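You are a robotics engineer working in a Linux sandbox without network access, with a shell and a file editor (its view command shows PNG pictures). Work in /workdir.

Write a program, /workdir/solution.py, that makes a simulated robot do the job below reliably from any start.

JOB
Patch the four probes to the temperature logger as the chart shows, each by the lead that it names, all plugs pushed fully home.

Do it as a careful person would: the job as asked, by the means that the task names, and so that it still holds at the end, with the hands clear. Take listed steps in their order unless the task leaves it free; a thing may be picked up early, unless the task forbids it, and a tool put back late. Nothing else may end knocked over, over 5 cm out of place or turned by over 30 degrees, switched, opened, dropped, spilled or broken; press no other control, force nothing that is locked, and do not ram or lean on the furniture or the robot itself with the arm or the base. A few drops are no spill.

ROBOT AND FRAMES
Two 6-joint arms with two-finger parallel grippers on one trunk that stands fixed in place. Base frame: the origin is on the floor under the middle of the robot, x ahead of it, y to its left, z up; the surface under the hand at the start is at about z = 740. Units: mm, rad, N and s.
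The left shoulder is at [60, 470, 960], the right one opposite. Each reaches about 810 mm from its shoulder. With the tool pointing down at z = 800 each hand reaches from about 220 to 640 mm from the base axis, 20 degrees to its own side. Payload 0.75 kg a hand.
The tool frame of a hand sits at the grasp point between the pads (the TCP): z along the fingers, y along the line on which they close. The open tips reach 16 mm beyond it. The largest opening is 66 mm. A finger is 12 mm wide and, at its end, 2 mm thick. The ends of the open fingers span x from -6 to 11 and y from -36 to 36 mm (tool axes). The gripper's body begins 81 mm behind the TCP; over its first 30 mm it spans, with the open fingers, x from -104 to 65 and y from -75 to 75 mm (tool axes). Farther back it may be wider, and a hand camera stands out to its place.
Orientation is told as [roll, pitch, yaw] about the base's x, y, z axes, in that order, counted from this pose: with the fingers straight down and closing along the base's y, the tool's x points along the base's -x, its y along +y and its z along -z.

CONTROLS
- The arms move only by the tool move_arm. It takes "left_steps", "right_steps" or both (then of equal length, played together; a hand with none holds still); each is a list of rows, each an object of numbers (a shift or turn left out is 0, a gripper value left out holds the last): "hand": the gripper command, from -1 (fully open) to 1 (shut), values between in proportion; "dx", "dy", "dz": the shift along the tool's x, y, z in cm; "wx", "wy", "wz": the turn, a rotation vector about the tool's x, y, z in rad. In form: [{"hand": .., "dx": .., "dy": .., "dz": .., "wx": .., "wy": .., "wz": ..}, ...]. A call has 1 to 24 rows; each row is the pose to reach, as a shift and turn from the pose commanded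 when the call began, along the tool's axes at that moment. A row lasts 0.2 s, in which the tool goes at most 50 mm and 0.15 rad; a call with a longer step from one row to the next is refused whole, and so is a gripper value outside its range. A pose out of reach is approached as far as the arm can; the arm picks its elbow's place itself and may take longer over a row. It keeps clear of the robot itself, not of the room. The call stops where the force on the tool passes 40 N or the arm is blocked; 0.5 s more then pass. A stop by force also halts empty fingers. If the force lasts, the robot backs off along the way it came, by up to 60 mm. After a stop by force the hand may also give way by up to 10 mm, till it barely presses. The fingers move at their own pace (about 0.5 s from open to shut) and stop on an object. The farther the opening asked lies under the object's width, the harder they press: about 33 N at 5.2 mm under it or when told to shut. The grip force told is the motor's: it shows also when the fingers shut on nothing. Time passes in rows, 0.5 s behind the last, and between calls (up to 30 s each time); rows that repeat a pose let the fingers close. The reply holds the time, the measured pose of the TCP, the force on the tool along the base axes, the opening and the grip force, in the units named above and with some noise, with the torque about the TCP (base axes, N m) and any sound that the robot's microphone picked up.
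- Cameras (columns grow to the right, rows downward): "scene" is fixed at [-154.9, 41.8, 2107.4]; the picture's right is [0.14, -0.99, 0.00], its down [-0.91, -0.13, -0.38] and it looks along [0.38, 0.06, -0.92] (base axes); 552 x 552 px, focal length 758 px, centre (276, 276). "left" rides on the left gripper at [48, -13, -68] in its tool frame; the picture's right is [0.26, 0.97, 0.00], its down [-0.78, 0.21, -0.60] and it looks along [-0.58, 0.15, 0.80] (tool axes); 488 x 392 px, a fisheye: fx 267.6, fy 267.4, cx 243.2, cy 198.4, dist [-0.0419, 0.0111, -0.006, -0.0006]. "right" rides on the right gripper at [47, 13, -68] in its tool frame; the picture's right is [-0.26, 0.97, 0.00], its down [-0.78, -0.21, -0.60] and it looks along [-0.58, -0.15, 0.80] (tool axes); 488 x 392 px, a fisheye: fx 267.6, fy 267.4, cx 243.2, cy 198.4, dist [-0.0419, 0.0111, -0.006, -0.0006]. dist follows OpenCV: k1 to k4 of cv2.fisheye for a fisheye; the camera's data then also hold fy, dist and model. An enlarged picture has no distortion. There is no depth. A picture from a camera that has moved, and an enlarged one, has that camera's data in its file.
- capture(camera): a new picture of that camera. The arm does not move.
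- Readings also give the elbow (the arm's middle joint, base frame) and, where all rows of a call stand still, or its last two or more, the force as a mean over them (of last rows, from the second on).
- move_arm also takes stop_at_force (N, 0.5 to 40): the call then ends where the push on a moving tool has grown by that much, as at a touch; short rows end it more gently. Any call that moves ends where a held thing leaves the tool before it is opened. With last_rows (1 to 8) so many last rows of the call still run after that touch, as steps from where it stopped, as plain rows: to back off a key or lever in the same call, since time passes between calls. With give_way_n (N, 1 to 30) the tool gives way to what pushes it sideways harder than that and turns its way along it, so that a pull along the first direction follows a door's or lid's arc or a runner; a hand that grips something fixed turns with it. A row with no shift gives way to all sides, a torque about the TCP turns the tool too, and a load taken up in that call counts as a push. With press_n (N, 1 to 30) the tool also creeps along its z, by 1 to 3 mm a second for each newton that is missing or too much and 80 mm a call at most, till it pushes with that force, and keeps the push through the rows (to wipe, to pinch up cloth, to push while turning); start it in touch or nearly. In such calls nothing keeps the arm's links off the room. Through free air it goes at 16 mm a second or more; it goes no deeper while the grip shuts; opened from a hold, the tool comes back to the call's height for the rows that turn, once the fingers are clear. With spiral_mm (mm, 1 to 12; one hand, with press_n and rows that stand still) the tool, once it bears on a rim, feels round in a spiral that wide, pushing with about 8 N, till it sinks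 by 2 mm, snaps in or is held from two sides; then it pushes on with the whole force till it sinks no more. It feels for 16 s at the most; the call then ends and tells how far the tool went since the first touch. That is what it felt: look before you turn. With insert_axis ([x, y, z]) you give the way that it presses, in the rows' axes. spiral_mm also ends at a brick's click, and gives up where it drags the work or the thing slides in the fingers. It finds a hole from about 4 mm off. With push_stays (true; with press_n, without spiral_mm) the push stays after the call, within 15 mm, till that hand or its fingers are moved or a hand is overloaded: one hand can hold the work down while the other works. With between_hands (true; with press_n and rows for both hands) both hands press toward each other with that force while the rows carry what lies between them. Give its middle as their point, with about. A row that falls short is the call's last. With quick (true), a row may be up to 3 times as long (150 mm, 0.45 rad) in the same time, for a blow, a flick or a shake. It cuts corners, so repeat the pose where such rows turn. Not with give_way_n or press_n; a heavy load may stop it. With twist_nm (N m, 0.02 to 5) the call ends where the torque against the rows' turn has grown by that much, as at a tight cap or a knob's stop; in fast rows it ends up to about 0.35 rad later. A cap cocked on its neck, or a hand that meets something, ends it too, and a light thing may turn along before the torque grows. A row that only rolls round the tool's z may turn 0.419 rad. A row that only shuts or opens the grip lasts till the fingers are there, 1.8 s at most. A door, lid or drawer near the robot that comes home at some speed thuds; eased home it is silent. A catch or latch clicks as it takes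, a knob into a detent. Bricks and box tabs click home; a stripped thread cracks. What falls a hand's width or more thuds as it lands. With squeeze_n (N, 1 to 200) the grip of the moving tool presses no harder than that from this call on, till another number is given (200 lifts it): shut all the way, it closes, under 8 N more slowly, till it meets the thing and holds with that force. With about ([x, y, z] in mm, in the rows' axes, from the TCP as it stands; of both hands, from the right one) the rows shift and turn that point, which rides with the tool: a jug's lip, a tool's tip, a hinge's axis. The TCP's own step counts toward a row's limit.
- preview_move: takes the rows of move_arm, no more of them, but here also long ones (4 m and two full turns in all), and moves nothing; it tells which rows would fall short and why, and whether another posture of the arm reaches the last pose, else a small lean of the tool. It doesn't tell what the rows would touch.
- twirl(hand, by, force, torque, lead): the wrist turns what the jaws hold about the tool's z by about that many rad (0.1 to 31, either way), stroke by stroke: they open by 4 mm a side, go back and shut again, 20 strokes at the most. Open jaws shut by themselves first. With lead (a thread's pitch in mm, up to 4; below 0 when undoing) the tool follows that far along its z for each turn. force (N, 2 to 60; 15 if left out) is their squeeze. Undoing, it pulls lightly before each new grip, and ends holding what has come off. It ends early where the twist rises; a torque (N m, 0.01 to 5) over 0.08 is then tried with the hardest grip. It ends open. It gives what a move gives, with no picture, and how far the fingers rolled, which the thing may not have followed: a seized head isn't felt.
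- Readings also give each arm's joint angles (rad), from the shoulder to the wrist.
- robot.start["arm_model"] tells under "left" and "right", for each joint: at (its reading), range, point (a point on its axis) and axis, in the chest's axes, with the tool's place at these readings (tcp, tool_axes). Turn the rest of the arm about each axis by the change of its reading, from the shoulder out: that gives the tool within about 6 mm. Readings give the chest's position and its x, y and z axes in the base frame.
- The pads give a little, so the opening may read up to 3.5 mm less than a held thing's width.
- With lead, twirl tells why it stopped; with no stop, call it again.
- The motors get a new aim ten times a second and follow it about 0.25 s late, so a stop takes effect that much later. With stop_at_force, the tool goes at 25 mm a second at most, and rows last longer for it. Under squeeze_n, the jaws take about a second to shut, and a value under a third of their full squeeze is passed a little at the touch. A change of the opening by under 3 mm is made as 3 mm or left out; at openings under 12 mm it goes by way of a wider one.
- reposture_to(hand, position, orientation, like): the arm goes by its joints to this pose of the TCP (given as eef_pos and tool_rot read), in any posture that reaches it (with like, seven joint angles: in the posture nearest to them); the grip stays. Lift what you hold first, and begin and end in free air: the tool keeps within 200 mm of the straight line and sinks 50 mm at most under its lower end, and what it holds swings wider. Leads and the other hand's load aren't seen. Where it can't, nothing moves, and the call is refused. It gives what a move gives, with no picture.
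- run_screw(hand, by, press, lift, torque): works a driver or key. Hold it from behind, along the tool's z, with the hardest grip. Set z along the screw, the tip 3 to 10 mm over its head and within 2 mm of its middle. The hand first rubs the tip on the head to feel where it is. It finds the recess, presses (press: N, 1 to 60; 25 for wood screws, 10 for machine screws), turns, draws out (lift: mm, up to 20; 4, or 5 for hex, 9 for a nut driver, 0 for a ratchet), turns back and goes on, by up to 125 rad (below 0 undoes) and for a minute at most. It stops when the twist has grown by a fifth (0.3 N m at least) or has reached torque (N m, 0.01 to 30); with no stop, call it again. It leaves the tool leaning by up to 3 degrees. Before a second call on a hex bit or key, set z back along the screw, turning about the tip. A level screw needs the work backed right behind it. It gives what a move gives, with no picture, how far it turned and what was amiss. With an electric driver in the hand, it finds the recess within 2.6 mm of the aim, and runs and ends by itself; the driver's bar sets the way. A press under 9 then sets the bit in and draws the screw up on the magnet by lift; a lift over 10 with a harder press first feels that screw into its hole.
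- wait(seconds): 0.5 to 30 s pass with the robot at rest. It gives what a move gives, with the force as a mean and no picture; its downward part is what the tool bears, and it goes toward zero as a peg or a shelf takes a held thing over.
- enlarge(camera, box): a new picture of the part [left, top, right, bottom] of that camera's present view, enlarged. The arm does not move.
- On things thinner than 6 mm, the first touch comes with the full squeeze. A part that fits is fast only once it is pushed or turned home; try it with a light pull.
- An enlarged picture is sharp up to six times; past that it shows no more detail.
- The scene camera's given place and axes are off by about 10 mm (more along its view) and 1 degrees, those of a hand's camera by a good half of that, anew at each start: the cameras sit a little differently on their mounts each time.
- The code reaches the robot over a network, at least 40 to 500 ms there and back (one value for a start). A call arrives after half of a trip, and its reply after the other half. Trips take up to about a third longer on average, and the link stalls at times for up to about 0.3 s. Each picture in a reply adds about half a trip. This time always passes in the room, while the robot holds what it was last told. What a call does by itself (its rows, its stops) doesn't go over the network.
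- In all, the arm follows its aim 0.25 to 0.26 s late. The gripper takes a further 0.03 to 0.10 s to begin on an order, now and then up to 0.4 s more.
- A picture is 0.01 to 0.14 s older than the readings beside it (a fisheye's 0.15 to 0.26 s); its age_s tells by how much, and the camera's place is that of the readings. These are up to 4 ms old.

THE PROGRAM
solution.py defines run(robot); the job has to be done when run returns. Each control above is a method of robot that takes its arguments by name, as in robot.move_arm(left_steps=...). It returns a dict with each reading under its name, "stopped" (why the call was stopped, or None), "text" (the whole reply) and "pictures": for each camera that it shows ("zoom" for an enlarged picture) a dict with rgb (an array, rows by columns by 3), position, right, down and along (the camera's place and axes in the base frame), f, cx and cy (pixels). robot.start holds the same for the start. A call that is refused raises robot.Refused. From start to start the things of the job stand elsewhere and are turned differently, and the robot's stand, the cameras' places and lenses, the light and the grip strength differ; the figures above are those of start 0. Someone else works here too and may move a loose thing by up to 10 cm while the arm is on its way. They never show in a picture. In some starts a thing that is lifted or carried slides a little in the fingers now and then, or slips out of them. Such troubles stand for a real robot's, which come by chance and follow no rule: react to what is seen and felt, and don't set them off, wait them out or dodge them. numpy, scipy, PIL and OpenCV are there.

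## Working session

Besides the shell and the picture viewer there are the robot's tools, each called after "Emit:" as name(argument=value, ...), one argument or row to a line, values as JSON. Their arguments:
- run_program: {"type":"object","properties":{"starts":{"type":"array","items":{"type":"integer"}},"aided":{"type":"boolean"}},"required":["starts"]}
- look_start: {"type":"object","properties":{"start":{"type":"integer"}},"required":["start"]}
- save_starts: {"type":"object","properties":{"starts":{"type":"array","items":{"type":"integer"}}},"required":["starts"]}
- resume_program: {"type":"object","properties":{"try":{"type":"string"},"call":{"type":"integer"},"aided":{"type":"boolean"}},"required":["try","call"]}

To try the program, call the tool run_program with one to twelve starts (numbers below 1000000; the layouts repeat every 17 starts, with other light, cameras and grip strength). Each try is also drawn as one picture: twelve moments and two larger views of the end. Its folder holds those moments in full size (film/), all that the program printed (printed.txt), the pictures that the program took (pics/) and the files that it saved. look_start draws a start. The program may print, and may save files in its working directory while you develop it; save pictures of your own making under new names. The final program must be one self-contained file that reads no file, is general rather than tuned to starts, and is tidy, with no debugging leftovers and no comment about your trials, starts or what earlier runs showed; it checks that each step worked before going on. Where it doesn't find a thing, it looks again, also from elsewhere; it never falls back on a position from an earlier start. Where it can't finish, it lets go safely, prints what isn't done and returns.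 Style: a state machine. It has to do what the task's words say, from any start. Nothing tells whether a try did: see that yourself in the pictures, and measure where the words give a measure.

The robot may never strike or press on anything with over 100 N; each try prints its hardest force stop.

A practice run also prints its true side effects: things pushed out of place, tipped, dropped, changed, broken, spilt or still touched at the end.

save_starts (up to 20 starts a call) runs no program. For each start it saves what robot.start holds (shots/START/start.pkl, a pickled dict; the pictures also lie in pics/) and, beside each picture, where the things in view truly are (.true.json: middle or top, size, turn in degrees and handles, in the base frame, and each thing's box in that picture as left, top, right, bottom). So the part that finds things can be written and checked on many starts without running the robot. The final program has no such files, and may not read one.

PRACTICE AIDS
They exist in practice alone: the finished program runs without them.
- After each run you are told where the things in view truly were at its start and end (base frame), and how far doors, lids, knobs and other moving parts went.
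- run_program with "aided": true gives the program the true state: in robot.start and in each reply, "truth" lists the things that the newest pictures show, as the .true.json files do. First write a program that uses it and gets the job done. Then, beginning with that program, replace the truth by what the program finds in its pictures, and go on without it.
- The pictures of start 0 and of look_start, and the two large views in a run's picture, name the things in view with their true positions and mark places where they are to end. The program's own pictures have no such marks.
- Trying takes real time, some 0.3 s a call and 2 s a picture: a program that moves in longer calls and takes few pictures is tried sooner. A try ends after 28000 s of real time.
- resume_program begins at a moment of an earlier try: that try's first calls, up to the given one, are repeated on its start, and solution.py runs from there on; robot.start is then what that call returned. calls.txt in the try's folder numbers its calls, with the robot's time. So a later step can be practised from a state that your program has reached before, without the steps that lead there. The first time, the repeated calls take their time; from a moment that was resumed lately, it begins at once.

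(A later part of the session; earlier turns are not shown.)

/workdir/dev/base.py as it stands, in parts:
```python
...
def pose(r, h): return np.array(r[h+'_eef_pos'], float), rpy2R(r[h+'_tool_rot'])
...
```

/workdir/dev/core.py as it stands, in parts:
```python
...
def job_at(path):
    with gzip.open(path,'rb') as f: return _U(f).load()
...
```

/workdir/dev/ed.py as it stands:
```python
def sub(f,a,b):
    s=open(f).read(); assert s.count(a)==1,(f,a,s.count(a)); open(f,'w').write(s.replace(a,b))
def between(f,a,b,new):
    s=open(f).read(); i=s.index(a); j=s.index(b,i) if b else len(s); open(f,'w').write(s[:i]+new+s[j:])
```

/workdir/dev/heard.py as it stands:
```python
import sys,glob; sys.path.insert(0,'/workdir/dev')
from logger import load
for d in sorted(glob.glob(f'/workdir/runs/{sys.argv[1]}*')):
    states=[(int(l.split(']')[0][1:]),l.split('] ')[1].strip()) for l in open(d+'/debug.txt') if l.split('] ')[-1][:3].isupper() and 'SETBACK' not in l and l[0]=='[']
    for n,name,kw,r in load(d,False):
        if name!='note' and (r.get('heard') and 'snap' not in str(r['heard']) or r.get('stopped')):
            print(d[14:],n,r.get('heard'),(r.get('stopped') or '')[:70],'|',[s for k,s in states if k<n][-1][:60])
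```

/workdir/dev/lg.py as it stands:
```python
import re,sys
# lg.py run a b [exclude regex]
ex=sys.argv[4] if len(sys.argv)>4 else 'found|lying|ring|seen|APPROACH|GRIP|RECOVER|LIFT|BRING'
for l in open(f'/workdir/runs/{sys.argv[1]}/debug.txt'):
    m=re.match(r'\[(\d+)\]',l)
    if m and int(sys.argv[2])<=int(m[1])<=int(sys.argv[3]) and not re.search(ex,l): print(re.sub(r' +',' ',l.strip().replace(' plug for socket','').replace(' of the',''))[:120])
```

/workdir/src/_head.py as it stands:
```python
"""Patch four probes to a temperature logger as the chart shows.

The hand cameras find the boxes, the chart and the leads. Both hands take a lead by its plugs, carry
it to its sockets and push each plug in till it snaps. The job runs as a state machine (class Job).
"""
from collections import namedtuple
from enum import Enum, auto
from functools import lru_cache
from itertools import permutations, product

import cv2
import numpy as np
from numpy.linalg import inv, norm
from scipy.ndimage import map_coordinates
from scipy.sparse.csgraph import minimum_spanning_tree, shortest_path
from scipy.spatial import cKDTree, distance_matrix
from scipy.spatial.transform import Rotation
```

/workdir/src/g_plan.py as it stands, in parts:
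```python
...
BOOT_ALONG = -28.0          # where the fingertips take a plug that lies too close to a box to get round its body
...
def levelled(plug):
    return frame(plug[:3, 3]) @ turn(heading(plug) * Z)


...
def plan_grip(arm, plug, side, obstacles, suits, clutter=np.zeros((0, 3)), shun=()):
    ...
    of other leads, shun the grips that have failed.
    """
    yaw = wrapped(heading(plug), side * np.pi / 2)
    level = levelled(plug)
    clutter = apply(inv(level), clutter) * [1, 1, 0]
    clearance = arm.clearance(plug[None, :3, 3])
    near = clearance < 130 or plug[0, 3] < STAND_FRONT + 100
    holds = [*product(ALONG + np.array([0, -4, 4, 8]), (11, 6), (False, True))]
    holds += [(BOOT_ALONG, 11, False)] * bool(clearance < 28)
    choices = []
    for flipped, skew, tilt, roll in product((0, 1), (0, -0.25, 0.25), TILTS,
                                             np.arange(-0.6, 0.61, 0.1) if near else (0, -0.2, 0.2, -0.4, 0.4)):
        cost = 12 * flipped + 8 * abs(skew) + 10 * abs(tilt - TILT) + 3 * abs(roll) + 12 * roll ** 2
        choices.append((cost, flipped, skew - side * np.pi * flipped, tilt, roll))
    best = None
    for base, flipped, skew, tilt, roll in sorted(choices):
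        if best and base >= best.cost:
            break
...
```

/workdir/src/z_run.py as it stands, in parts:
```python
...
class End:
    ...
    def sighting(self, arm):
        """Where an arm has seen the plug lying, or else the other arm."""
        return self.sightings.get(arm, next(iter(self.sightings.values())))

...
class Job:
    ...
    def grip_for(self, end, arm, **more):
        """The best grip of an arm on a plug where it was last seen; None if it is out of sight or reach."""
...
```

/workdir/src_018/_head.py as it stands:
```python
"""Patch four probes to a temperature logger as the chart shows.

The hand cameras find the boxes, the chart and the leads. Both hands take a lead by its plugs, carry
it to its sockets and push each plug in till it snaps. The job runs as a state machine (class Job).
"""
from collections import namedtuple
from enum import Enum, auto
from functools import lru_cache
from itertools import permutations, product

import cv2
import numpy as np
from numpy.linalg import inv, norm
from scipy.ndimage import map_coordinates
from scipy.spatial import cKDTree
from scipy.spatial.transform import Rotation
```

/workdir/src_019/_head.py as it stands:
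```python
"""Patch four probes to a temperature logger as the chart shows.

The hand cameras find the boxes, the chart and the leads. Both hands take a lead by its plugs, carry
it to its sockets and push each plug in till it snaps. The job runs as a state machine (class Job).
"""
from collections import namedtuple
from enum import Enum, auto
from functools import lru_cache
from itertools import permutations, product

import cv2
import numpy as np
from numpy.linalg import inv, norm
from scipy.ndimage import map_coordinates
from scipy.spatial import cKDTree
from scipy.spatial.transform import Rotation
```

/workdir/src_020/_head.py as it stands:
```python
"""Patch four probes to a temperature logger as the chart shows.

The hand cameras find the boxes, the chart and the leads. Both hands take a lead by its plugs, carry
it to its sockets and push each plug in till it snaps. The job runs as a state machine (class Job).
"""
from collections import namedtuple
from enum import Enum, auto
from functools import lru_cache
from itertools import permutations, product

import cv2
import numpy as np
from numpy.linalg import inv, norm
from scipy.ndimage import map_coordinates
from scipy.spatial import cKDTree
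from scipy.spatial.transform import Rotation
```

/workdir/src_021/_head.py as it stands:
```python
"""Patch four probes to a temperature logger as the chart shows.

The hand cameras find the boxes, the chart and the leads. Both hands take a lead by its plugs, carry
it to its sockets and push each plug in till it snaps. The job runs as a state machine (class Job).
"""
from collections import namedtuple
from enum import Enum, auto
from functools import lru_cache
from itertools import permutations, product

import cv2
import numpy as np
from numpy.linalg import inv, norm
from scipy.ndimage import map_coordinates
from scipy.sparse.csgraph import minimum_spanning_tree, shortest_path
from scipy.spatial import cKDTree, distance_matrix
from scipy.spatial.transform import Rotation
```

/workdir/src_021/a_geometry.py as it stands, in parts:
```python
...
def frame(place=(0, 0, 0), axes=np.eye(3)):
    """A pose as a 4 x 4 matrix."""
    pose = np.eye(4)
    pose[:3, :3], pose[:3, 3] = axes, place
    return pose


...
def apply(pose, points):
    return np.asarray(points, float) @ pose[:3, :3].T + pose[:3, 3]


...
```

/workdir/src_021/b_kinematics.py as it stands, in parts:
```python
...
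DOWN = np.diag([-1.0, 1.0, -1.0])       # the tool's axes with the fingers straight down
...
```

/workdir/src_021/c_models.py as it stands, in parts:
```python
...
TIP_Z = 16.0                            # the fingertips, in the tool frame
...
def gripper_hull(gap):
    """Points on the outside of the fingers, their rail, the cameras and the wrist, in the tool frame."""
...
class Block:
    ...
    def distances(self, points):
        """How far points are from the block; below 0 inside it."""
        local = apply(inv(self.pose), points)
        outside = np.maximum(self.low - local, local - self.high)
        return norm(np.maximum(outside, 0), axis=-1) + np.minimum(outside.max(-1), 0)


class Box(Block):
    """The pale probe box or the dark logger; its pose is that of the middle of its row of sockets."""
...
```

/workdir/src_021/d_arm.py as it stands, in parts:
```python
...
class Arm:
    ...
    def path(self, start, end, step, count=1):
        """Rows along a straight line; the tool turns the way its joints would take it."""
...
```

View /workdir/dev/o.png

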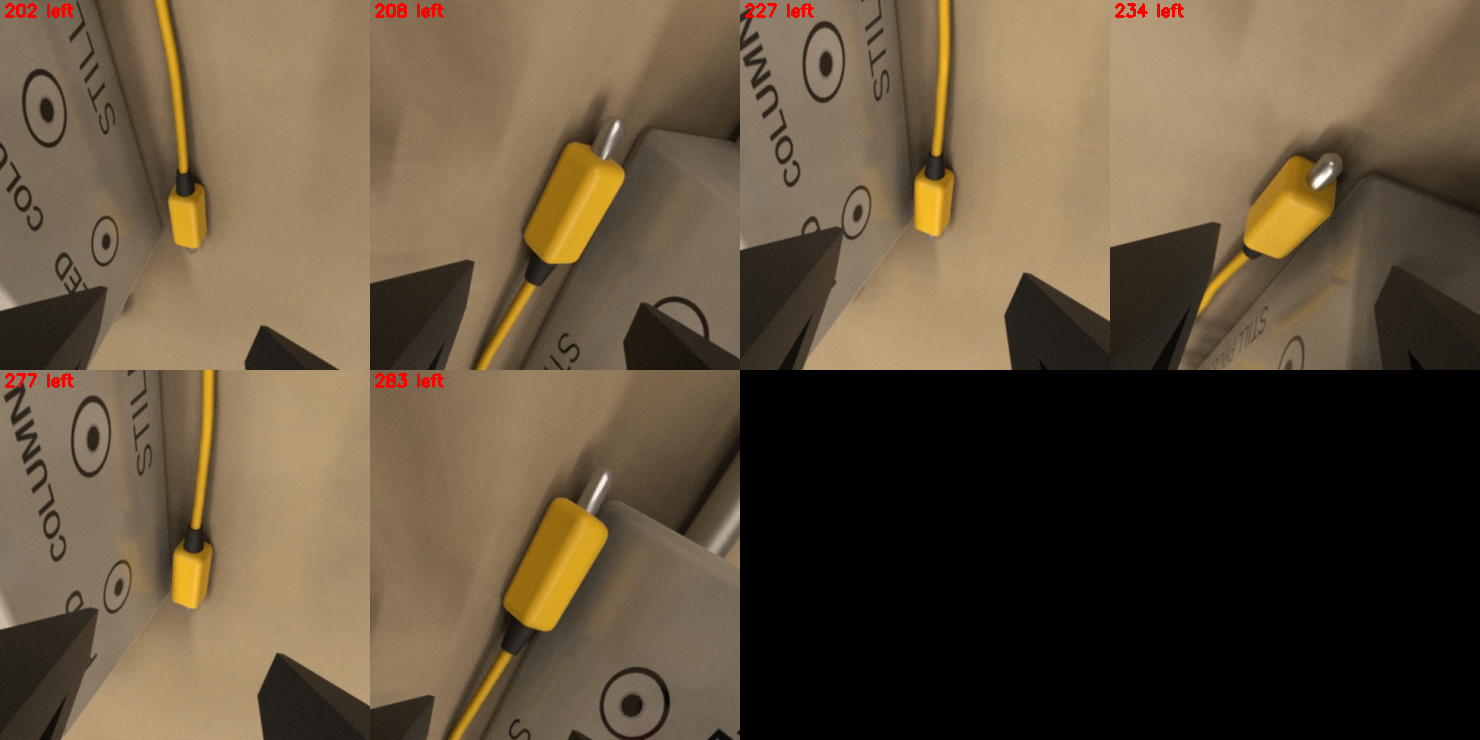

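```bash
cd /workdir; cat > dev/t38.py <<'EOF'
from core import *
for d,n in (('021_start1',207),('020_start0',124)):
  job=job_at(f'/workdir/runs/{d}/states/{n}_grip.pkl'); e,arm=job.picks[0]
  near={x.pale:Box(x.box,x.pale) for x in job.ends if x.arm is arm}[True]
  p0=e.sighting(arm).copy(); x0=apply(inv(near.pose),p0[:3,3])[0]
  for dist in (7,10,13,17,22,28):
    e.sightings={arm:frame(near.pose[:3,0]*[1,1,0]*(-dist-x0))@p0}
    g=job.grip_for(e,arm)
    P=apply(levelled(e.sighting(arm))@g.tool,gripper_hull(round(g.gap))); tip=gripper_hull(round(g.gap))[:,2]>0
    print('  ',d,dist,apply(g.tool,TIP_Z*Z).round(1),(Rotation.from_matrix(g.tool[:3,:3]@DOWN).as_euler('ZXY')*57.3).round(),'gap %.0f cost %.0f'%(g.gap,g.cost),g.by_boot,'clear %.1f tip %.1f'%(near.distances(P).min(),near.distances(P)[tip].min()))
EOF
python3 dev/t38.py
```

```text
   021_start1 7 [-27.7  -0.8  -2.2] [-14. -17. -23.] gap 18 cost 33 True clear -6.2 tip -3.3
   021_start1 10 [-28.2  -1.1  -1.5] [-166.   34.  -15.] gap 18 cost 27 True clear 1.6 tip 1.6
   021_start1 13 [2.1 1.5 2.5] [-166.   34.  -15.] gap 26 cost 23 False clear 2.1 tip 2.1
   021_start1 17 [2.1 1.5 2.5] [-166.   34.  -15.] gap 31 cost 21 False clear 4.1 tip 4.1
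   021_start1 22 [-6.6 -0.5 -1.1] [-14. -17. -15.] gap 25 cost 17 False clear 2.0 tip 7.0
   021_start1 28 [-6.6 -0.5 -1.1] [-14. -17. -15.] gap 30 cost 12 False clear 5.8 tip 10.7
   020_start0 7 [-27.7  -0.8  -1.7] [-14. -23. -23.] gap 18 cost 36 True clear -4.0 tip -4.0
   020_start0 10 [-27.7  -0.8  -1.7] [-14. -23. -23.] gap 18 cost 25 True clear -1.0 tip -1.0
   020_start0 13 [-2.5  0.2  0.7] [-14. -23. -23.] gap 25 cost 18 False clear -0.2 tip -0.2
   020_start0 17 [1.5 0.2 0.7] [-14. -23. -23.] gap 25 cost 13 False clear 3.8 tip 3.8
   020_start0 22 [-6.5 -0.1  0.1] [-14. -23. -15.] gap 25 cost 10 False clear 7.8 tip 8.2
   020_start0 28 [-6.5 -0.1  0.1] [-14. -23. -15.] gap 30 cost 7 False clear 11.6 tip 12.0
```

```bash
cd /workdir; cat > /tmp/e3.py <<'EOF'
import sys; sys.path.insert(0,'/workdir/dev')
from ed import *
sub('src/g_plan.py','''    holds += [(BOOT_ALONG, 11, False)] * bool(clearance < 28)
''','''    holds += [(BOOT_ALONG, spare, False) for spare in (11, 6) if clearance < 28]
''')
EOF
python3 /tmp/e3.py; python3 dev/t38.py | grep -E " (7|10) "; python3 dev/build.py; rm -rf src_023; cp -r src src_023
```

```text
   021_start1 7 [-28.2  -1.1  -1.5] [-166.   34.  -15.] gap 12 cost 29 True clear 1.0 tip 1.0
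   021_start1 10 [-28.2  -1.1  -1.5] [-166.   34.  -15.] gap 18 cost 27 True clear 1.6 tip 1.6
   020_start0 7 [-27.7  -0.8  -1.7] [-14. -23. -23.] gap 12 cost 28 True clear -1.3 tip -1.3
   020_start0 10 [-27.8  -1.1  -2.4] [-14. -23. -15.] gap 12 cost 25 True clear 0.7 tip 1.1
   020_start0 22 [-6.5 -0.1  0.1] [-14. -23. -15.] gap 25 cost 10 False clear 7.8 tip 8.2
   020_start0 28 [-6.5 -0.1  0.1] [-14. -23. -15.] gap 30 cost 7 False clear 11.6 tip 12.0
```

Emit:
run_program(
  starts=[13,17,19,22,23,27,28,29,31,32],
  aided=true,
)

```text
start 13: the program ran to its end; ended at 574 s after 478 calls; force stops 0; side effects: none; picture: runs/023_start13/film.png
truly, at the start (base frame, mm): yellow lead middle [510.0, 249.0, 744.0]; yellow plug middle [566.0, 514.0, 747.0], turned 155.0 degrees; yellow plug middle [433.0, -10.0, 747.0], turned -107.0 degrees; red lead middle [357.0, 141.0, 743.0]; red plug middle [351.0, 410.0, 747.0], turned -158.0 degrees; red plug middle [364.0, -129.0, 747.0], turned -132.0 degrees; blue lead middle [417.0, 48.0, 743.0]; blue plug middle [438.0, 317.0, 747.0], turned -18.0 degrees; blue plug middle [397.0, -221.0, 747.0], turned -134.0 degrees; green lead middle [460.0, 117.0, 743.0]; green plug middle [480.0, 386.0, 747.0], turned -119.0 degrees; green plug middle [439.0, -152.0, 747.0], turned 71.0 degrees
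truly, at the end (base frame, mm): yellow lead middle [475.0, 208.0, 764.0]; yellow plug middle [567.0, 409.0, 785.0], turned -177.0 degrees; yellow plug middle [567.0, 7.0, 785.0], turned -87.0 degrees; red lead middle [437.0, 248.0, 761.0]; red plug middle [567.0, 353.0, 785.0], turned -154.0 degrees; red plug middle [567.0, 119.0, 786.0], turned -1.0 degrees; blue lead middle [457.0, 119.0, 758.0]; blue plug middle [568.0, 297.0, 785.0], turned 12.0 degrees; blue plug middle [568.0, -49.0, 785.0], turned -87.0 degrees; green lead middle [436.0, 167.0, 760.0]; green plug middle [568.0, 241.0, 785.0], turned -27.0 degrees; green plug middle [567.0, 63.0, 786.0], turned 63.0 degrees
chart: probe 1 - yellow - CH 3, probe 2 - red - CH 1, probe 3 - blue - CH 4, probe 4 - green - CH 2
all eight plugs are home

start 17: the program ran to its end; ended at 619 s after 510 calls; force stops 0; side effects: none; picture: runs/023_start17/film.png
truly, at the start (base frame, mm): yellow lead middle [466.0, 97.0, 744.0]; yellow plug middle [449.0, 367.0, 747.0], turned -80.0 degrees; yellow plug middle [476.0, -172.0, 747.0], turned 49.0 degrees; red lead middle [267.0, 88.0, 743.0]; red plug middle [263.0, 357.0, 747.0], turned -158.0 degrees; red plug middle [272.0, -182.0, 747.0], turned -133.0 degrees; blue lead middle [453.0, 17.0, 743.0]; blue plug middle [475.0, 284.0, 747.0], turned -24.0 degrees; blue plug middle [432.0, -250.0, 747.0], turned -84.0 degrees; green lead middle [358.0, 237.0, 743.0]; green plug middle [396.0, 504.0, 747.0], turned -116.0 degrees; green plug middle [321.0, -30.0, 747.0], turned -84.0 degrees; patch chart middle [730.0, 271.0, 903.0], turned -83.0 degrees
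truly, at the end (base frame, mm): yellow lead middle [376.0, 156.0, 763.0]; yellow plug middle [468.0, 359.0, 785.0], turned -31.0 degrees; yellow plug middle [467.0, -43.0, 786.0], turned -9.0 degrees; red lead middle [337.0, 198.0, 762.0]; red plug middle [468.0, 303.0, 785.0], turned 136.0 degrees; red plug middle [467.0, 69.0, 786.0], turned -83.0 degrees; blue lead middle [357.0, 67.0, 758.0]; blue plug middle [468.0, 247.0, 785.0], turned 89.0 degrees; blue plug middle [467.0, -99.0, 786.0], turned 1.0 degrees; green lead middle [333.0, 116.0, 760.0]; green plug middle [468.0, 191.0, 785.0], turned -111.0 degrees; green plug middle [467.0, 13.0, 786.0], turned -75.0 degrees
chart: probe 1 - yellow - CH 3, probe 2 - red - CH 1, probe 3 - blue - CH 4, probe 4 - green - CH 2
align: the yellow plug for socket 3 of the logger does not line up with its socket
align: the yellow plug for socket 3 of the logger does not line up with its socket
grip: the blue plug for socket 3 of the probe box had to be drawn away from the box first
push: the blue plug for socket 4 of the logger did not go home
all eight plugs are home

start 19: the program ran to its end; ended at 556 s after 441 calls; force stops 0; side effects: none; picture: runs/023_start19/film.png
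truly, at the start (base frame, mm): yellow lead middle [377.0, 152.0, 745.0]; yellow plug middle [406.0, 416.0, 747.0], turned -162.0 degrees; yellow plug middle [370.0, -110.0, 750.0], turned -15.0 degrees; red lead middle [260.0, -16.0, 743.0]; red plug middle [227.0, 252.0, 747.0], turned -152.0 degrees; red plug middle [293.0, -283.0, 747.0], turned -127.0 degrees; blue lead middle [395.0, -35.0, 743.0]; blue plug middle [458.0, 226.0, 747.0], turned -81.0 degrees; blue plug middle [331.0, -296.0, 747.0], turned -65.0 degrees; green lead middle [375.0, 152.0, 744.0]; green plug middle [331.0, 419.0, 747.0], turned 74.0 degrees; green plug middle [419.0, -114.0, 747.0], turned -121.0 degrees
truly, at the end (base frame, mm): yellow lead middle [375.0, 103.0, 761.0]; yellow plug middle [467.0, 308.0, 785.0], turned -117.0 degrees; yellow plug middle [468.0, -93.0, 785.0], turned -20.0 degrees; red lead middle [346.0, 107.0, 760.0]; red plug middle [467.0, 253.0, 785.0], turned 164.0 degrees; red plug middle [468.0, 19.0, 785.0], turned -89.0 degrees; blue lead middle [366.0, 43.0, 759.0]; blue plug middle [468.0, 197.0, 785.0], turned 85.0 degrees; blue plug middle [468.0, -149.0, 786.0], turned 0.0 degrees; green lead middle [337.0, 74.0, 756.0]; green plug middle [468.0, 141.0, 785.0], turned 143.0 degrees; green plug middle [468.0, -37.0, 785.0], turned 22.0 degrees
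chart: probe 1 - yellow - CH 3, probe 2 - red - CH 1, probe 3 - blue - CH 4, probe 4 - green - CH 2
align: the red plug for socket 1 of the logger does not line up with its socket
all eight plugs are home

start 22: the program ran to its end; ended at 578 s after 450 calls; force stops 0; side effects: none; picture: runs/023_start22/film.png
truly, at the start (base frame, mm): yellow lead middle [411.0, 170.0, 743.0]; yellow plug middle [342.0, 432.0, 747.0], turned -44.0 degrees; yellow plug middle [468.0, -92.0, 747.0], turned -30.0 degrees; red lead middle [268.0, 173.0, 743.0]; red plug middle [252.0, 442.0, 747.0], turned -156.0 degrees; red plug middle [285.0, -97.0, 747.0], turned -130.0 degrees; blue lead middle [410.0, 115.0, 744.0]; blue plug middle [418.0, 380.0, 747.0], turned -110.0 degrees; blue plug middle [388.0, -151.0, 747.0], turned 174.0 degrees; green lead middle [386.0, 55.0, 744.0]; green plug middle [353.0, 322.0, 747.0], turned 14.0 degrees; green plug middle [418.0, -211.0, 747.0], turned -106.0 degrees; patch chart middle [720.0, 179.0, 903.0], turned -85.0 degrees
truly, at the end (base frame, mm): yellow lead middle [375.0, 103.0, 760.0]; yellow plug middle [467.0, 308.0, 785.0], turned -139.0 degrees; yellow plug middle [467.0, -93.0, 786.0], turned -7.0 degrees; red lead middle [340.0, 111.0, 761.0]; red plug middle [468.0, 253.0, 785.0], turned -173.0 degrees; red plug middle [467.0, 19.0, 786.0], turned -71.0 degrees; blue lead middle [369.0, 42.0, 760.0]; blue plug middle [468.0, 197.0, 785.0], turned -132.0 degrees; blue plug middle [467.0, -149.0, 786.0], turned 1.0 degrees; green lead middle [333.0, 67.0, 759.0]; green plug middle [468.0, 141.0, 785.0], turned -91.0 degrees; green plug middle [467.0, -37.0, 786.0], turned -5.0 degrees
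chart: probe 1 - yellow - CH 3, probe 2 - red - CH 1, probe 3 - blue - CH 4, probe 4 - green - CH 2
push: the yellow plug for socket 3 of the logger did not go home
all eight plugs are home

start 23: the program ran to its end; ended at 604 s after 452 calls; force stops 0; side effects: none; picture: runs/023_start23/film.png
truly, at the start (base frame, mm): yellow lead middle [513.0, 185.0, 743.0]; yellow plug middle [527.0, 454.0, 747.0], turned -33.0 degrees; yellow plug middle [498.0, -84.0, 747.0], turned -40.0 degrees; red lead middle [361.0, 181.0, 743.0]; red plug middle [413.0, 446.0, 747.0], turned 180.0 degrees; red plug middle [309.0, -84.0, 747.0], turned -14.0 degrees; blue lead middle [374.0, 78.0, 743.0]; blue plug middle [371.0, 347.0, 747.0], turned -90.0 degrees; blue plug middle [377.0, -192.0, 747.0], turned 28.0 degrees; green lead middle [270.0, 25.0, 743.0]; green plug middle [272.0, 295.0, 747.0], turned -109.0 degrees; green plug middle [267.0, -245.0, 747.0], turned -77.0 degrees
truly, at the end (base frame, mm): yellow lead middle [427.0, 158.0, 760.0]; yellow plug middle [517.0, 359.0, 785.0], turned 113.0 degrees; yellow plug middle [517.0, -42.0, 786.0], turned -53.0 degrees; red lead middle [387.0, 192.0, 762.0]; red plug middle [518.0, 303.0, 785.0], turned -118.0 degrees; red plug middle [517.0, 69.0, 786.0], turned 18.0 degrees; blue lead middle [407.0, 69.0, 758.0]; blue plug middle [518.0, 247.0, 785.0], turned 152.0 degrees; blue plug middle [518.0, -99.0, 785.0], turned 8.0 degrees; green lead middle [382.0, 117.0, 760.0]; green plug middle [518.0, 191.0, 785.0], turned -76.0 degrees; green plug middle [517.0, 13.0, 785.0], turned -86.0 degrees
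chart: probe 1 - yellow - CH 3, probe 2 - red - CH 1, probe 3 - blue - CH 4, probe 4 - green - CH 2
align: the red plug for socket 1 of the logger does not line up with its socket
all eight plugs are home

start 27: the program ran to its end; ended at 516 s after 394 calls; force stops 0; side effects: none; picture: runs/023_start27/film.png
truly, at the start (base frame, mm): yellow lead middle [356.0, 133.0, 744.0]; yellow plug middle [391.0, 399.0, 747.0], turned 66.0 degrees; yellow plug middle [264.0, -119.0, 747.0], turned -80.0 degrees; red lead middle [349.0, -81.0, 743.0]; red plug middle [331.0, 186.0, 747.0], turned -78.0 degrees; red plug middle [355.0, -348.0, 747.0], turned -162.0 degrees; blue lead middle [321.0, -17.0, 743.0]; blue plug middle [272.0, 248.0, 747.0], turned -55.0 degrees; blue plug middle [372.0, -282.0, 747.0], turned -79.0 degrees; green lead middle [233.0, -79.0, 743.0]; green plug middle [219.0, 190.0, 747.0], turned -104.0 degrees; green plug middle [247.0, -349.0, 747.0], turned -71.0 degrees; patch chart middle [715.0, 129.0, 903.0], turned -85.0 degrees
truly, at the end (base frame, mm): yellow lead middle [379.0, 56.0, 760.0]; yellow plug middle [467.0, 259.0, 785.0], turned -136.0 degrees; yellow plug middle [467.0, -143.0, 786.0], turned -30.0 degrees; red lead middle [343.0, 84.0, 759.0]; red plug middle [468.0, 203.0, 785.0], turned 161.0 degrees; red plug middle [468.0, -31.0, 786.0], turned 7.0 degrees; blue lead middle [357.0, -31.0, 759.0]; blue plug middle [468.0, 147.0, 785.0], turned 65.0 degrees; blue plug middle [468.0, -198.0, 785.0], turned 13.0 degrees; green lead middle [333.0, 17.0, 760.0]; green plug middle [468.0, 91.0, 785.0], turned -60.0 degrees; green plug middle [468.0, -87.0, 785.0], turned -22.0 degrees
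chart: probe 1 - yellow - CH 3, probe 2 - red - CH 1, probe 3 - blue - CH 4, probe 4 - green - CH 2
align: the blue plug for socket 4 of the logger does not line up with its socket
align: the blue plug for socket 4 of the logger does not line up with its socket
all eight plugs are home

start 28: the program ran to its end; ended at 513 s after 458 calls; force stops 0; side effects: none; picture: runs/023_start28/film.png
truly, at the start (base frame, mm): yellow lead middle [400.0, 233.0, 743.0]; yellow plug middle [404.0, 502.0, 747.0], turned -7.0 degrees; yellow plug middle [395.0, -37.0, 747.0], turned 18.0 degrees; red lead middle [211.0, 91.0, 743.0]; red plug middle [212.0, 360.0, 747.0], turned -160.0 degrees; red plug middle [209.0, -179.0, 747.0], turned -134.0 degrees; blue lead middle [305.0, -50.0, 744.0]; blue plug middle [383.0, 209.0, 749.0], turned -24.0 degrees; blue plug middle [251.0, -314.0, 747.0], turned 153.0 degrees; green lead middle [351.0, 147.0, 743.0]; green plug middle [381.0, 414.0, 747.0], turned 6.0 degrees; green plug middle [326.0, -121.0, 747.0], turned -119.0 degrees; patch chart middle [674.0, 124.0, 903.0], turned -85.0 degrees
truly, at the end (base frame, mm): yellow lead middle [326.0, 107.0, 762.0]; yellow plug middle [417.0, 309.0, 784.0], turned -30.0 degrees; yellow plug middle [417.0, -93.0, 785.0], turned -7.0 degrees; red lead middle [290.0, 110.0, 760.0]; red plug middle [417.0, 253.0, 785.0], turned 2.0 degrees; red plug middle [418.0, 19.0, 785.0], turned -44.0 degrees; blue lead middle [307.0, 19.0, 759.0]; blue plug middle [418.0, 197.0, 785.0], turned 87.0 degrees; blue plug middle [418.0, -149.0, 785.0], turned -22.0 degrees; green lead middle [302.0, 77.0, 761.0]; green plug middle [417.0, 141.0, 786.0], turned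 158.0 degrees; green plug middle [418.0, -37.0, 785.0], turned 13.0 degrees
chart: probe 1 - yellow - CH 3, probe 2 - red - CH 1, probe 3 - blue - CH 4, probe 4 - green - CH 2
all eight plugs are home

start 29: the program ran to its end; ended at 732 s after 595 calls; force stops 1, the hardest at 40 N; side effects: none; picture: runs/023_start29/film.png
truly, at the start (base frame, mm): yellow lead middle [413.0, 72.0, 743.0]; yellow plug middle [407.0, 341.0, 747.0], turned -87.0 degrees; yellow plug middle [418.0, -197.0, 747.0], turned 7.0 degrees; red lead middle [372.0, -35.0, 744.0]; red plug middle [365.0, 233.0, 747.0], turned -31.0 degrees; red plug middle [383.0, -304.0, 747.0], turned -127.0 degrees; blue lead middle [493.0, 102.0, 743.0]; blue plug middle [531.0, 369.0, 747.0], turned -34.0 degrees; blue plug middle [455.0, -165.0, 747.0], turned -124.0 degrees; green lead middle [404.0, 142.0, 743.0]; green plug middle [458.0, 406.0, 747.0], turned 83.0 degrees; green plug middle [348.0, -122.0, 747.0], turned 39.0 degrees
truly, at the end (base frame, mm): yellow lead middle [423.0, 51.0, 770.0]; yellow plug middle [517.0, 259.0, 786.0], turned -130.0 degrees; yellow plug middle [518.0, -143.0, 785.0], turned -75.0 degrees; red lead middle [388.0, 85.0, 757.0]; red plug middle [518.0, 203.0, 785.0], turned -175.0 degrees; red plug middle [518.0, -31.0, 785.0], turned -94.0 degrees; blue lead middle [413.0, -15.0, 762.0]; blue plug middle [518.0, 147.0, 786.0], turned -172.0 degrees; blue plug middle [518.0, -199.0, 785.0], turned 99.0 degrees; green lead middle [390.0, 40.0, 761.0]; green plug middle [518.0, 91.0, 785.0], turned -43.0 degrees; green plug middle [518.0, -87.0, 785.0], turned 7.0 degrees
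chart: probe 1 - yellow - CH 3, probe 2 - red - CH 1, probe 3 - blue - CH 4, probe 4 - green - CH 2
grip: the fingers did not close on the blue plug for socket 3 of the probe box alone
grip: the fingers did not close on the blue plug for socket 3 of the probe box alone
align: the blue plug for socket 3 of the probe box has shifted in the fingers
inspect: the yellow plug for socket 1 of the probe box is not home
inspect: the red plug for socket 2 of the probe box is not home
push: the red plug for socket 2 of the probe box did not go home
approach: another cord lies over the yellow plug for socket 1 of the probe box
inspect: the blue plug for socket 3 of the probe box is not home
push: the blue plug for socket 3 of the probe box did not go home
all eight plugs are home

start 31: the program ran to its end; ended at 513 s after 391 calls; force stops 0; side effects: none; picture: runs/023_start31/film.png
truly, at the start (base frame, mm): yellow lead middle [361.0, 58.0, 743.0]; yellow plug middle [369.0, 328.0, 747.0], turned -32.0 degrees; yellow plug middle [353.0, -211.0, 747.0], turned -39.0 degrees; red lead middle [238.0, -107.0, 743.0]; red plug middle [251.0, 163.0, 747.0], turned -142.0 degrees; red plug middle [224.0, -376.0, 747.0], turned -144.0 degrees; blue lead middle [448.0, -31.0, 743.0]; blue plug middle [442.0, 239.0, 747.0], turned -25.0 degrees; blue plug middle [453.0, -300.0, 747.0], turned -115.0 degrees; green lead middle [283.0, 59.0, 743.0]; green plug middle [262.0, 328.0, 747.0], turned 179.0 degrees; green plug middle [303.0, -210.0, 747.0], turned -94.0 degrees
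truly, at the end (base frame, mm): yellow lead middle [374.0, 57.0, 763.0]; yellow plug middle [468.0, 259.0, 785.0], turned -100.0 degrees; yellow plug middle [468.0, -142.0, 786.0], turned 23.0 degrees; red lead middle [337.0, 99.0, 762.0]; red plug middle [468.0, 203.0, 785.0], turned 161.0 degrees; red plug middle [467.0, -30.0, 786.0], turned 3.0 degrees; blue lead middle [359.0, -33.0, 758.0]; blue plug middle [467.0, 147.0, 785.0], turned -88.0 degrees; blue plug middle [468.0, -199.0, 786.0], turned 12.0 degrees; green lead middle [333.0, 18.0, 760.0]; green plug middle [468.0, 91.0, 785.0], turned 176.0 degrees; green plug middle [468.0, -87.0, 785.0], turned -10.0 degrees
chart: probe 1 - yellow - CH 3, probe 2 - red - CH 1, probe 3 - blue - CH 4, probe 4 - green - CH 2
all eight plugs are home

start 32: the program ran to its end; ended at 524 s after 452 calls; force stops 0; side effects: none; picture: runs/023_start32/film.png
truly, at the start (base frame, mm): yellow lead middle [401.0, 117.0, 743.0]; yellow plug middle [362.0, 384.0, 747.0], turned 1.0 degrees; yellow plug middle [440.0, -150.0, 747.0], turned 30.0 degrees; red lead middle [341.0, -120.0, 743.0]; red plug middle [296.0, 146.0, 747.0], turned 102.0 degrees; red plug middle [383.0, -385.0, 747.0], turned -84.0 degrees; blue lead middle [460.0, -32.0, 743.0]; blue plug middle [451.0, 238.0, 747.0], turned 63.0 degrees; blue plug middle [469.0, -301.0, 747.0], turned 129.0 degrees; green lead middle [347.0, -20.0, 743.0]; green plug middle [309.0, 240.0, 747.0], turned -121.0 degrees; green plug middle [353.0, -277.0, 747.0], turned -100.0 degrees
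truly, at the end (base frame, mm): yellow lead middle [375.0, 54.0, 763.0]; yellow plug middle [467.0, 258.0, 785.0], turned -176.0 degrees; yellow plug middle [467.0, -143.0, 786.0], turned -1.0 degrees; red lead middle [337.0, 97.0, 762.0]; red plug middle [468.0, 203.0, 785.0], turned -23.0 degrees; red plug middle [467.0, -31.0, 786.0], turned -1.0 degrees; blue lead middle [357.0, -30.0, 758.0]; blue plug middle [468.0, 147.0, 785.0], turned -107.0 degrees; blue plug middle [467.0, -199.0, 786.0], turned -26.0 degrees; green lead middle [336.0, -1.0, 759.0]; green plug middle [468.0, 91.0, 785.0], turned -164.0 degrees; green plug middle [468.0, -87.0, 786.0], turned 3.0 degrees
chart: probe 1 - yellow - CH 3, probe 2 - red - CH 1, probe 3 - blue - CH 4, probe 4 - green - CH 2
grip: the blue plug for socket 4 of the logger had to be drawn away from the box first
grip: the blue plug for socket 4 of the logger had to be drawn away from the box first
all eight plugs are home
```

```bash
cd /workdir; python3 dev/heard.py 023; python3 dev/lg.py 023_start29 0 900 'found|lying|ring|RECOVER|LIFT|BRING|held|tip|press|off|socket|box |fingers l|fingers r|ALIGN|bias|APPROACH' | tail -n +30 | head -120
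```

```text
023_start17 370 None stopped in row 6 (right hand): the arm was blocked; the commanded pose | PUSH the blue plug for socket 4 of the logger
023_start29 348 pop  | BRING the blue plug for socket 4 of the logger
023_start29 430 pop  | RECOVER the red plug for socket 2 of the probe box
023_start29 549 None stopped in row 3 (left hand): the force on the tool passed its limit a | PUSH the blue plug for socket 3 of the probe box
023_start29 553 pop  | RECOVER the blue plug for socket 3 of the probe box
[215] at [ 1.5 0.6 -2.7] [1.4 1.9 6.1]
[216] gap 12.9
[263] SURVEY None
[268] seen [('b', 1, array([540., 367., 760.])), ('b', -1, array([ 463., -180., 755.]))]
[268] ranks [('b', (0, True, 0, 0))]
[271] grip [-6.5 0.4 0.7] [ 0. -28.6 -15.5] 28.36 7.17 79.56
[279] pre [ 1.1 -2. -5.1] [-8.6 2.1 9.9]
[281] at [ 0.7 -2.4 -2.4] [-11.7 1. 14.4]
[282] gap 16.2
[286] SURVEY None
[291] seen [('b', 1, array([541., 368., 760.])), ('b', -1, array([ 463., -180., 755.]))]
[291] ranks [('b', (0, True, 0, 0))]
[294] grip [-6.5 0.4 0.7] [ 0. -28.6 -15.5] 28.36 7.66 79.13
[302] pre [ 0.8 -0.9 -5.6] [-12. 2.4 13.4]
[304] at [ 1.3 -1.2 -3.5] [-15.4 2.7 17.5]
[305] gap 16.2
[309] SURVEY None
[314] seen [('b', 1, array([542., 368., 760.])), ('b', -1, array([ 463., -180., 755.]))]
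[314] ranks [('b', (0, True, 0, 0))]
[317] grip [-6.5 0.4 0.7] [ 0. -28.6 -15.5] 28.36 9.84 79.34
[325] pre [ 1.4 -1.1 -5.9] [-9. 2.3 8.7]
[327] at [ 1.5 -2.8 -2.7] [-7.8 0.2 12.2]
[328] gap 15.0
[333] grip [ 1.4 0.3 -0.5] [ 14.3 17.2 -22.9] 29.54 4.46 81.3
[339] pre [ 3.9 -0.9 -6. ] [-3.4 0.2 2.5]
[341] at [ 3.2 0.8 -3.6] [-0.4 6.8 6.9]
[342] gap 12.9
[400] SURVEY None
[400] INSPECT None
[453] SURVEY None
[458] seen [('y', 1, array([523., 172., 760.]))]
[458] ranks [('y', (0, False, 0, 0))]
[464] SURVEY None
[469] seen [('y', 1, array([522., 172., 760.]))]
[469] ranks [('y', (0, False, 0, 0))]
[473] down 6 [ 0.1 -1.7 5.4] [-6.8 3.9 3.7]
[474] down 4 [ 0.5 -0.4 4. ] [-6.9 4.9 2.9]
[475] down 2 [ 1. -0.7 3.3] [-2.1 1.3 4.1]
[476] down 0 [ 1. -0.8 3.2] [-4.4 4.2 6. ]
[477] down -2 [ 1.3 -1. 3. ] [-9. 6.4 14. ]
[478] cord gap 2.1
[487] seen [('y', 1, array([447., 152., 760.]))]
[487] ranks [('y', (0, False, 0, 0))]
[490] grip [-2.5 0. -3.9] [ -0. 0. -22.9] 25.0 0.0 101.89
[496] at [ 0.9 -0.2 -2.8] [-6.5 3.4 8.9]
[497] gap 12.9
[522] SURVEY None
[522] INSPECT None
[577] SURVEY None
[577] INSPECT None
[595] FINISH None
```

View /workdir/runs/023_start29/film.png

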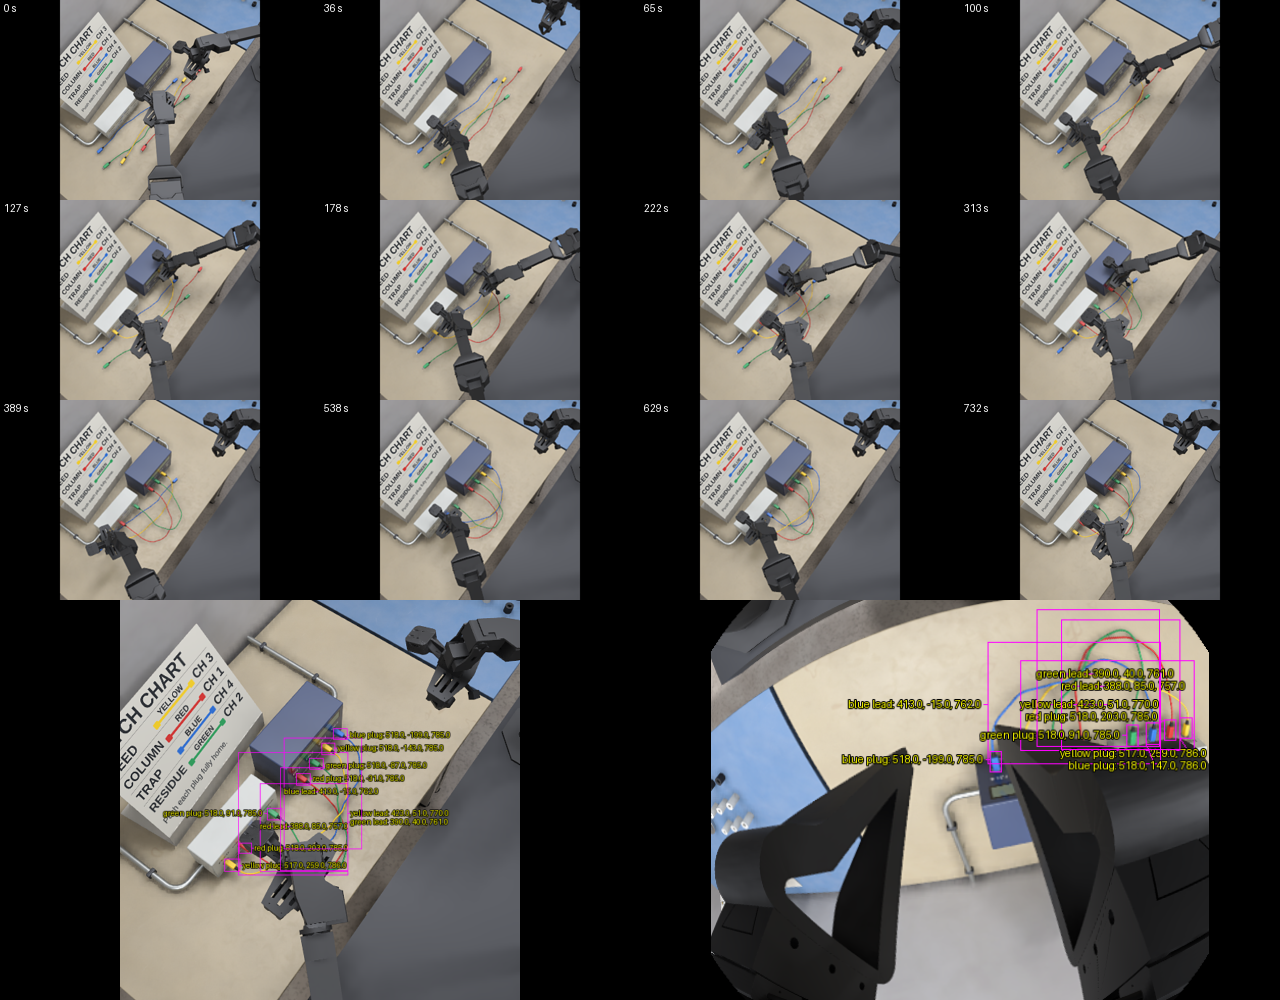

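```bash
cd /workdir; grep -E "ranks|seen|inspect|SETBACK|LAY_DOWN|DRAG" runs/023_start29/debug.txt | cut -c1-330 | sed 's/np.int64//g; s/array//g' | head -60; python3 dev/lg.py 023_start29 342 362 'found|lying'; grep -n "enlarge" runs/023_start29/calls.txt | sed -n 20,26p
```

```text
[46] seen [('y', 1, ([416., 337., 760.])), ('y', -1, ([ 426., -210.,  755.])), ('r', 1, ([378., 230., 760.])), ('r', -1, ([ 390., -316.,  755.])), ('b', 1, ([540., 368., 760.])), ('b', -1, ([ 463., -180.,  755.])), ('g', 1, ([466., 402., 760.])), ('g', -1, ([ 356., -135.,  755.]))]
[46] ranks [('b', (0, True, 0, (2))), ('r', (0, True, 0, (0))), ('y', (0, True, 0, (0))), ('g', (0, True, 2, (0)))]
[120] seen [('r', 1, ([378., 230., 760.])), ('r', -1, ([ 390., -316.,  755.])), ('b', 1, ([540., 368., 760.])), ('b', -1, ([ 463., -180.,  755.])), ('g', 1, ([466., 402., 760.])), ('g', -1, ([ 357., -137.,  755.]))]
[120] ranks [('b', (0, True, 0, (1))), ('r', (0, True, 0, (0))), ('g', (0, True, 1, (0)))]
[194] seen [('b', 1, ([540., 368., 760.])), ('b', -1, ([ 463., -180.,  755.])), ('g', 1, ([466., 402., 760.])), ('g', -1, ([ 357., -137.,  755.]))]
[194] ranks [('b', (0, True, 0, (1))), ('g', (0, True, 0, (0)))]
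[268] seen [('b', 1, ([540., 367., 760.])), ('b', -1, ([ 463., -180.,  755.]))]
[268] ranks [('b', (0, True, 0, 0))]
[283] SETBACK the fingers did not close on the blue plug for socket 3 of the probe box alone
[291] seen [('b', 1, ([541., 368., 760.])), ('b', -1, ([ 463., -180.,  755.]))]
[291] ranks [('b', (0, True, 0, 0))]
[306] SETBACK the fingers did not close on the blue plug for socket 3 of the probe box alone
[314] seen [('b', 1, ([542., 368., 760.])), ('b', -1, ([ 463., -180.,  755.]))]
[314] ranks [('b', (0, True, 0, 0))]
[352] SETBACK the blue plug for socket 3 of the probe box has shifted in the fingers
[402] inspect the yellow plug for socket 1 of the probe box None
[404] inspect the red plug for socket 2 of the probe box 7.19
[427] SETBACK the red plug for socket 2 of the probe box did not go home
[458] seen [('y', 1, ([523., 172., 760.]))]
[458] ranks [('y', (0, False, 0, 0))]
[461] SETBACK another cord lies over the yellow plug for socket 1 of the probe box
[469] seen [('y', 1, ([522., 172., 760.]))]
[469] ranks [('y', (0, False, 0, 0))]
[469] DRAG the yellow plug for socket 1 of the probe box
[487] seen [('y', 1, ([447., 152., 760.]))]
[487] ranks [('y', (0, False, 0, 0))]
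[524] inspect the yellow plug for socket 1 of the probe box 10.08
[526] inspect the red plug for socket 2 of the probe box 9.98
[528] inspect the blue plug for socket 3 of the probe box 8.93
[550] SETBACK the blue plug for socket 3 of the probe box did not go home
[579] inspect the yellow plug for socket 1 of the probe box 10.08
[581] inspect the red plug for socket 2 of the probe box 9.94
[583] inspect the blue plug for socket 3 of the probe box 10.1
[585] inspect the green plug for socket 4 of the probe box 9.81
[588] inspect the red plug for socket 1 of the logger 9.76
[590] inspect the green plug for socket 2 of the logger 9.76
[592] inspect the yellow plug for socket 3 of the logger 9.52
[594] inspect the blue plug for socket 4 of the logger 9.91
[342] gap 12.9
[344] held [-2.8 -0.7 15.9] [-1.1 2.7 18. ] -0.08 12.9
[344] LIFT the blue 4 logger
[345] BRING the blue 4 logger
[346] held [-9.2 0.8 20. ] [-8.1 0. 15.2] 0.15 12.9
[347] held [-3.2 -0.5 16.7] [-1.8 2. 17.4] -0.03 12.9
[348] ALIGN the blue 3 probe box
[350] held [-9.7 1.1 19.4] [-8.4 0.4 13. ] 0.08 13.5
[350] ring [-0.1 1.2 0.1] 0.94 33
[350] tip [-21.3 -1.2 9.8] [-0.6 -2.5 1.9] F [ 1.3 -0.1 2.9]
[352] held [-10.3 1.5 20.4] [-9.2 -0.6 11.6] 0.12 13.5
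[352] ring [-0.1 0.7 -0.1] 0.89 47
[352] tip [-12.9 0.3 -0.2] [ 0. -1. 0.5] F [-7. 6.3 0.1]
[352] SETBACK the blue 3 probe box has shifted in the fingers
[352] RECOVER the blue 3 probe box
[352] LIFT None
[353] BRING None
[354] held [-10.1 0.9 20.1] [-8.9 -0.3 12.3] 0.05 12.9
[355] held [-2.9 -0.4 16. ] [-1.4 2.6 17.9] 0.0 12.9
[356] ALIGN the blue 3 probe box
[358] held [-10.2 1. 20.3] [-9.1 -0.4 12. ] 0.04 12.9
[358] ring [ 0.1 -0.1 0.2] 0.9 50
[358] tip [-24.1 -3.9 6.8] [-0.7 -0.3 -0.3] F [ 0.8 -0.6 3.4]
[360] held [-10.2 0.9 20.2] [-9. -0.4 12.1] 0.04 12.9
[360] ring [-0.1 0.2 -0.1] 0.88 40
[360] tip [-15.1 -0.3 0.8] [0.1 0.3 0.1] F [-6.5 5.5 1.1]
[362] held [-10.1 0.8 20. ] [-8.9 -0.2 12.3] 0.04 12.9
[362] ring [ 0. -0.1 -0. ] 0.89 36
[362] tip [-7.3 0.3 -0.6] [0.1 0.2 0. ] F [-7.3 5.5 1.3]
40:40 53.2 s enlarge
43:43 57.5 s enlarge
44:44 57.7 s enlarge
45:45 58.2 s enlarge
46:46 58.4 s enlarge
48:48 64.7 s enlarge
49:49 65.1 s enlarge
```

```bash
cd /workdir; for r in 17 19 23 27; do grep -B22 "does not line up" runs/023_start$r/debug.txt | grep -E "tip|SETB" | cut -c1-100; done; python3 dev/t35.py 023 2>/dev/null | grep -E "probe|logger"
```

```text
[142] tip [-22.7   5.    9.1] [ 0.5 -0.3  0.1] F [1.4 1.7 2.5]
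[144] tip [-15.6  -1.8   1.7] [ 0.7 -0.7  0.1] F [-1.4 -0.1  2.8]
[146] tip [-8.5  0.   0.1] [-0.3  0.3  0.3] F [-6.4 -8.8  1.4]
[148] tip [-3.5  2.1  1.7] [0.4 0.1 0.3] F [-5.8 -7.8  1.1]
[150] tip [-1.4  3.1  2.4] [ 0.8 -0.1  0.4] F [2.2 2.8 1.5]
[150] SETBACK the yellow plug for socket 3 of the logger does not line up with its socket
[156] tip [-24.9   2.4   6.5] [ 0.7 -0.6 -0. ] F [-0.6 -1.2  2.3]
[158] tip [-13.   -1.3   1.4] [-0.   0.2 -0.1] F [-6.2 -8.2  1.3]
[160] tip [-8.   1.4  0.2] [-0.   0.3 -0.2] F [-6.  -7.9  0.9]
[162] tip [-5.5  0.8  0.6] [-0.   0.4 -0.2] F [-5.5 -7.3  2.1]
[164] tip [-2.5 -0.9 -3.4] [-0.2  0.1  0.3] F [-5.6 -6.7  1.7]
[164] SETBACK the yellow plug for socket 3 of the logger does not line up with its socket
[145] tip [-26.    5.    8.5] [ 0.7 -0.7  0.3] F [1.1 1.  2.6]
[147] tip [-12.2  -2.    1.1] [-0.5  0.1 -0.2] F [-0.3  0.9  1.7]
[149] tip [-9.4 -0.5 -0.6] [ 0.4 -0.   0.2] F [-1.3 -1.2  1.9]
[151] tip [-7.2 -0.3 -2.1] [ 0.8 -0.3  0.3] F [-2.5 -3.3  1. ]
[153] tip [-3.6 -2.  -4.5] [-0.   0.3  0.2] F [ -9.1 -12.2   1.2]
[153] SETBACK the red plug for socket 1 of the logger does not line up with its socket
[328] tip [-24.4  -4.6   4.3] [-0.5 -0.1 -1. ] F [ 0.9 -2.3  2.1]
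[330] tip [-15.8   1.7   0.3] [0.3 0.3 0.4] F [-8.   8.3  1.8]
[332] tip [-7.2  0.4  0.3] [0.3 0.5 0.4] F [-8.6  8.6  1.1]
[334] tip [-3.8 -1.7  1.4] [-0.3  0.1  0.1] F [-4.8  5.6  1.6]
[336] tip [-1.8 -2.   2.1] [-0.2 -0.4 -0.4] F [-1.4  0.5  2.4]
[336] SETBACK the red plug for socket 1 of the logger does not line up with its socket
[177] tip [-24.3   5.6   5.4] [ 0.7 -0.4  0.1] F [0.8 2.5 3. ]
[179] tip [-16.1  -1.2  -0.2] [-0.1  0.9  0. ] F [-6.  -3.4  1.1]
[181] tip [-7.7 -0.2  1.3] [-0.1  0.4 -0.4] F [-4.5 -3.3  1.1]
[183] tip [-2.8  1.3  2.1] [ 0.2 -0.9  0.4] F [-2.  -1.2  2.4]
[185] tip [-4.6 -1.9 -2.6] [-0.1  0.4 -0.5] F [-5.7 -4.5  2.3]
[185] SETBACK the blue plug for socket 4 of the logger does not line up with its socket
[191] tip [-24.8   6.2   5.2] [0.9 0.2 0.4] F [0.3 1.  2.1]
[193] tip [-13.9  -0.9   1.4] [-0.  -0.1 -0.2] F [-6.  -4.7  2.1]
[195] tip [-8.4 -0.4  0.5] [-0.4  0.3  0. ] F [-5.6 -4.2  1.3]
[197] tip [-4.6  0.5  1.2] [ 0.1 -0.   0.4] F [-4.  -2.1  3. ]
[199] tip [-1.8 -1.4 -1.9] [-0.5 -0.3 -0.5] F [-5.2 -4.8  2. ]
[199] SETBACK the blue plug for socket 4 of the logger does not line up with its socket
probe first 10 / 11
probe later 33 / 33
logger first 10 / 12
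logger later 30 / 35
```

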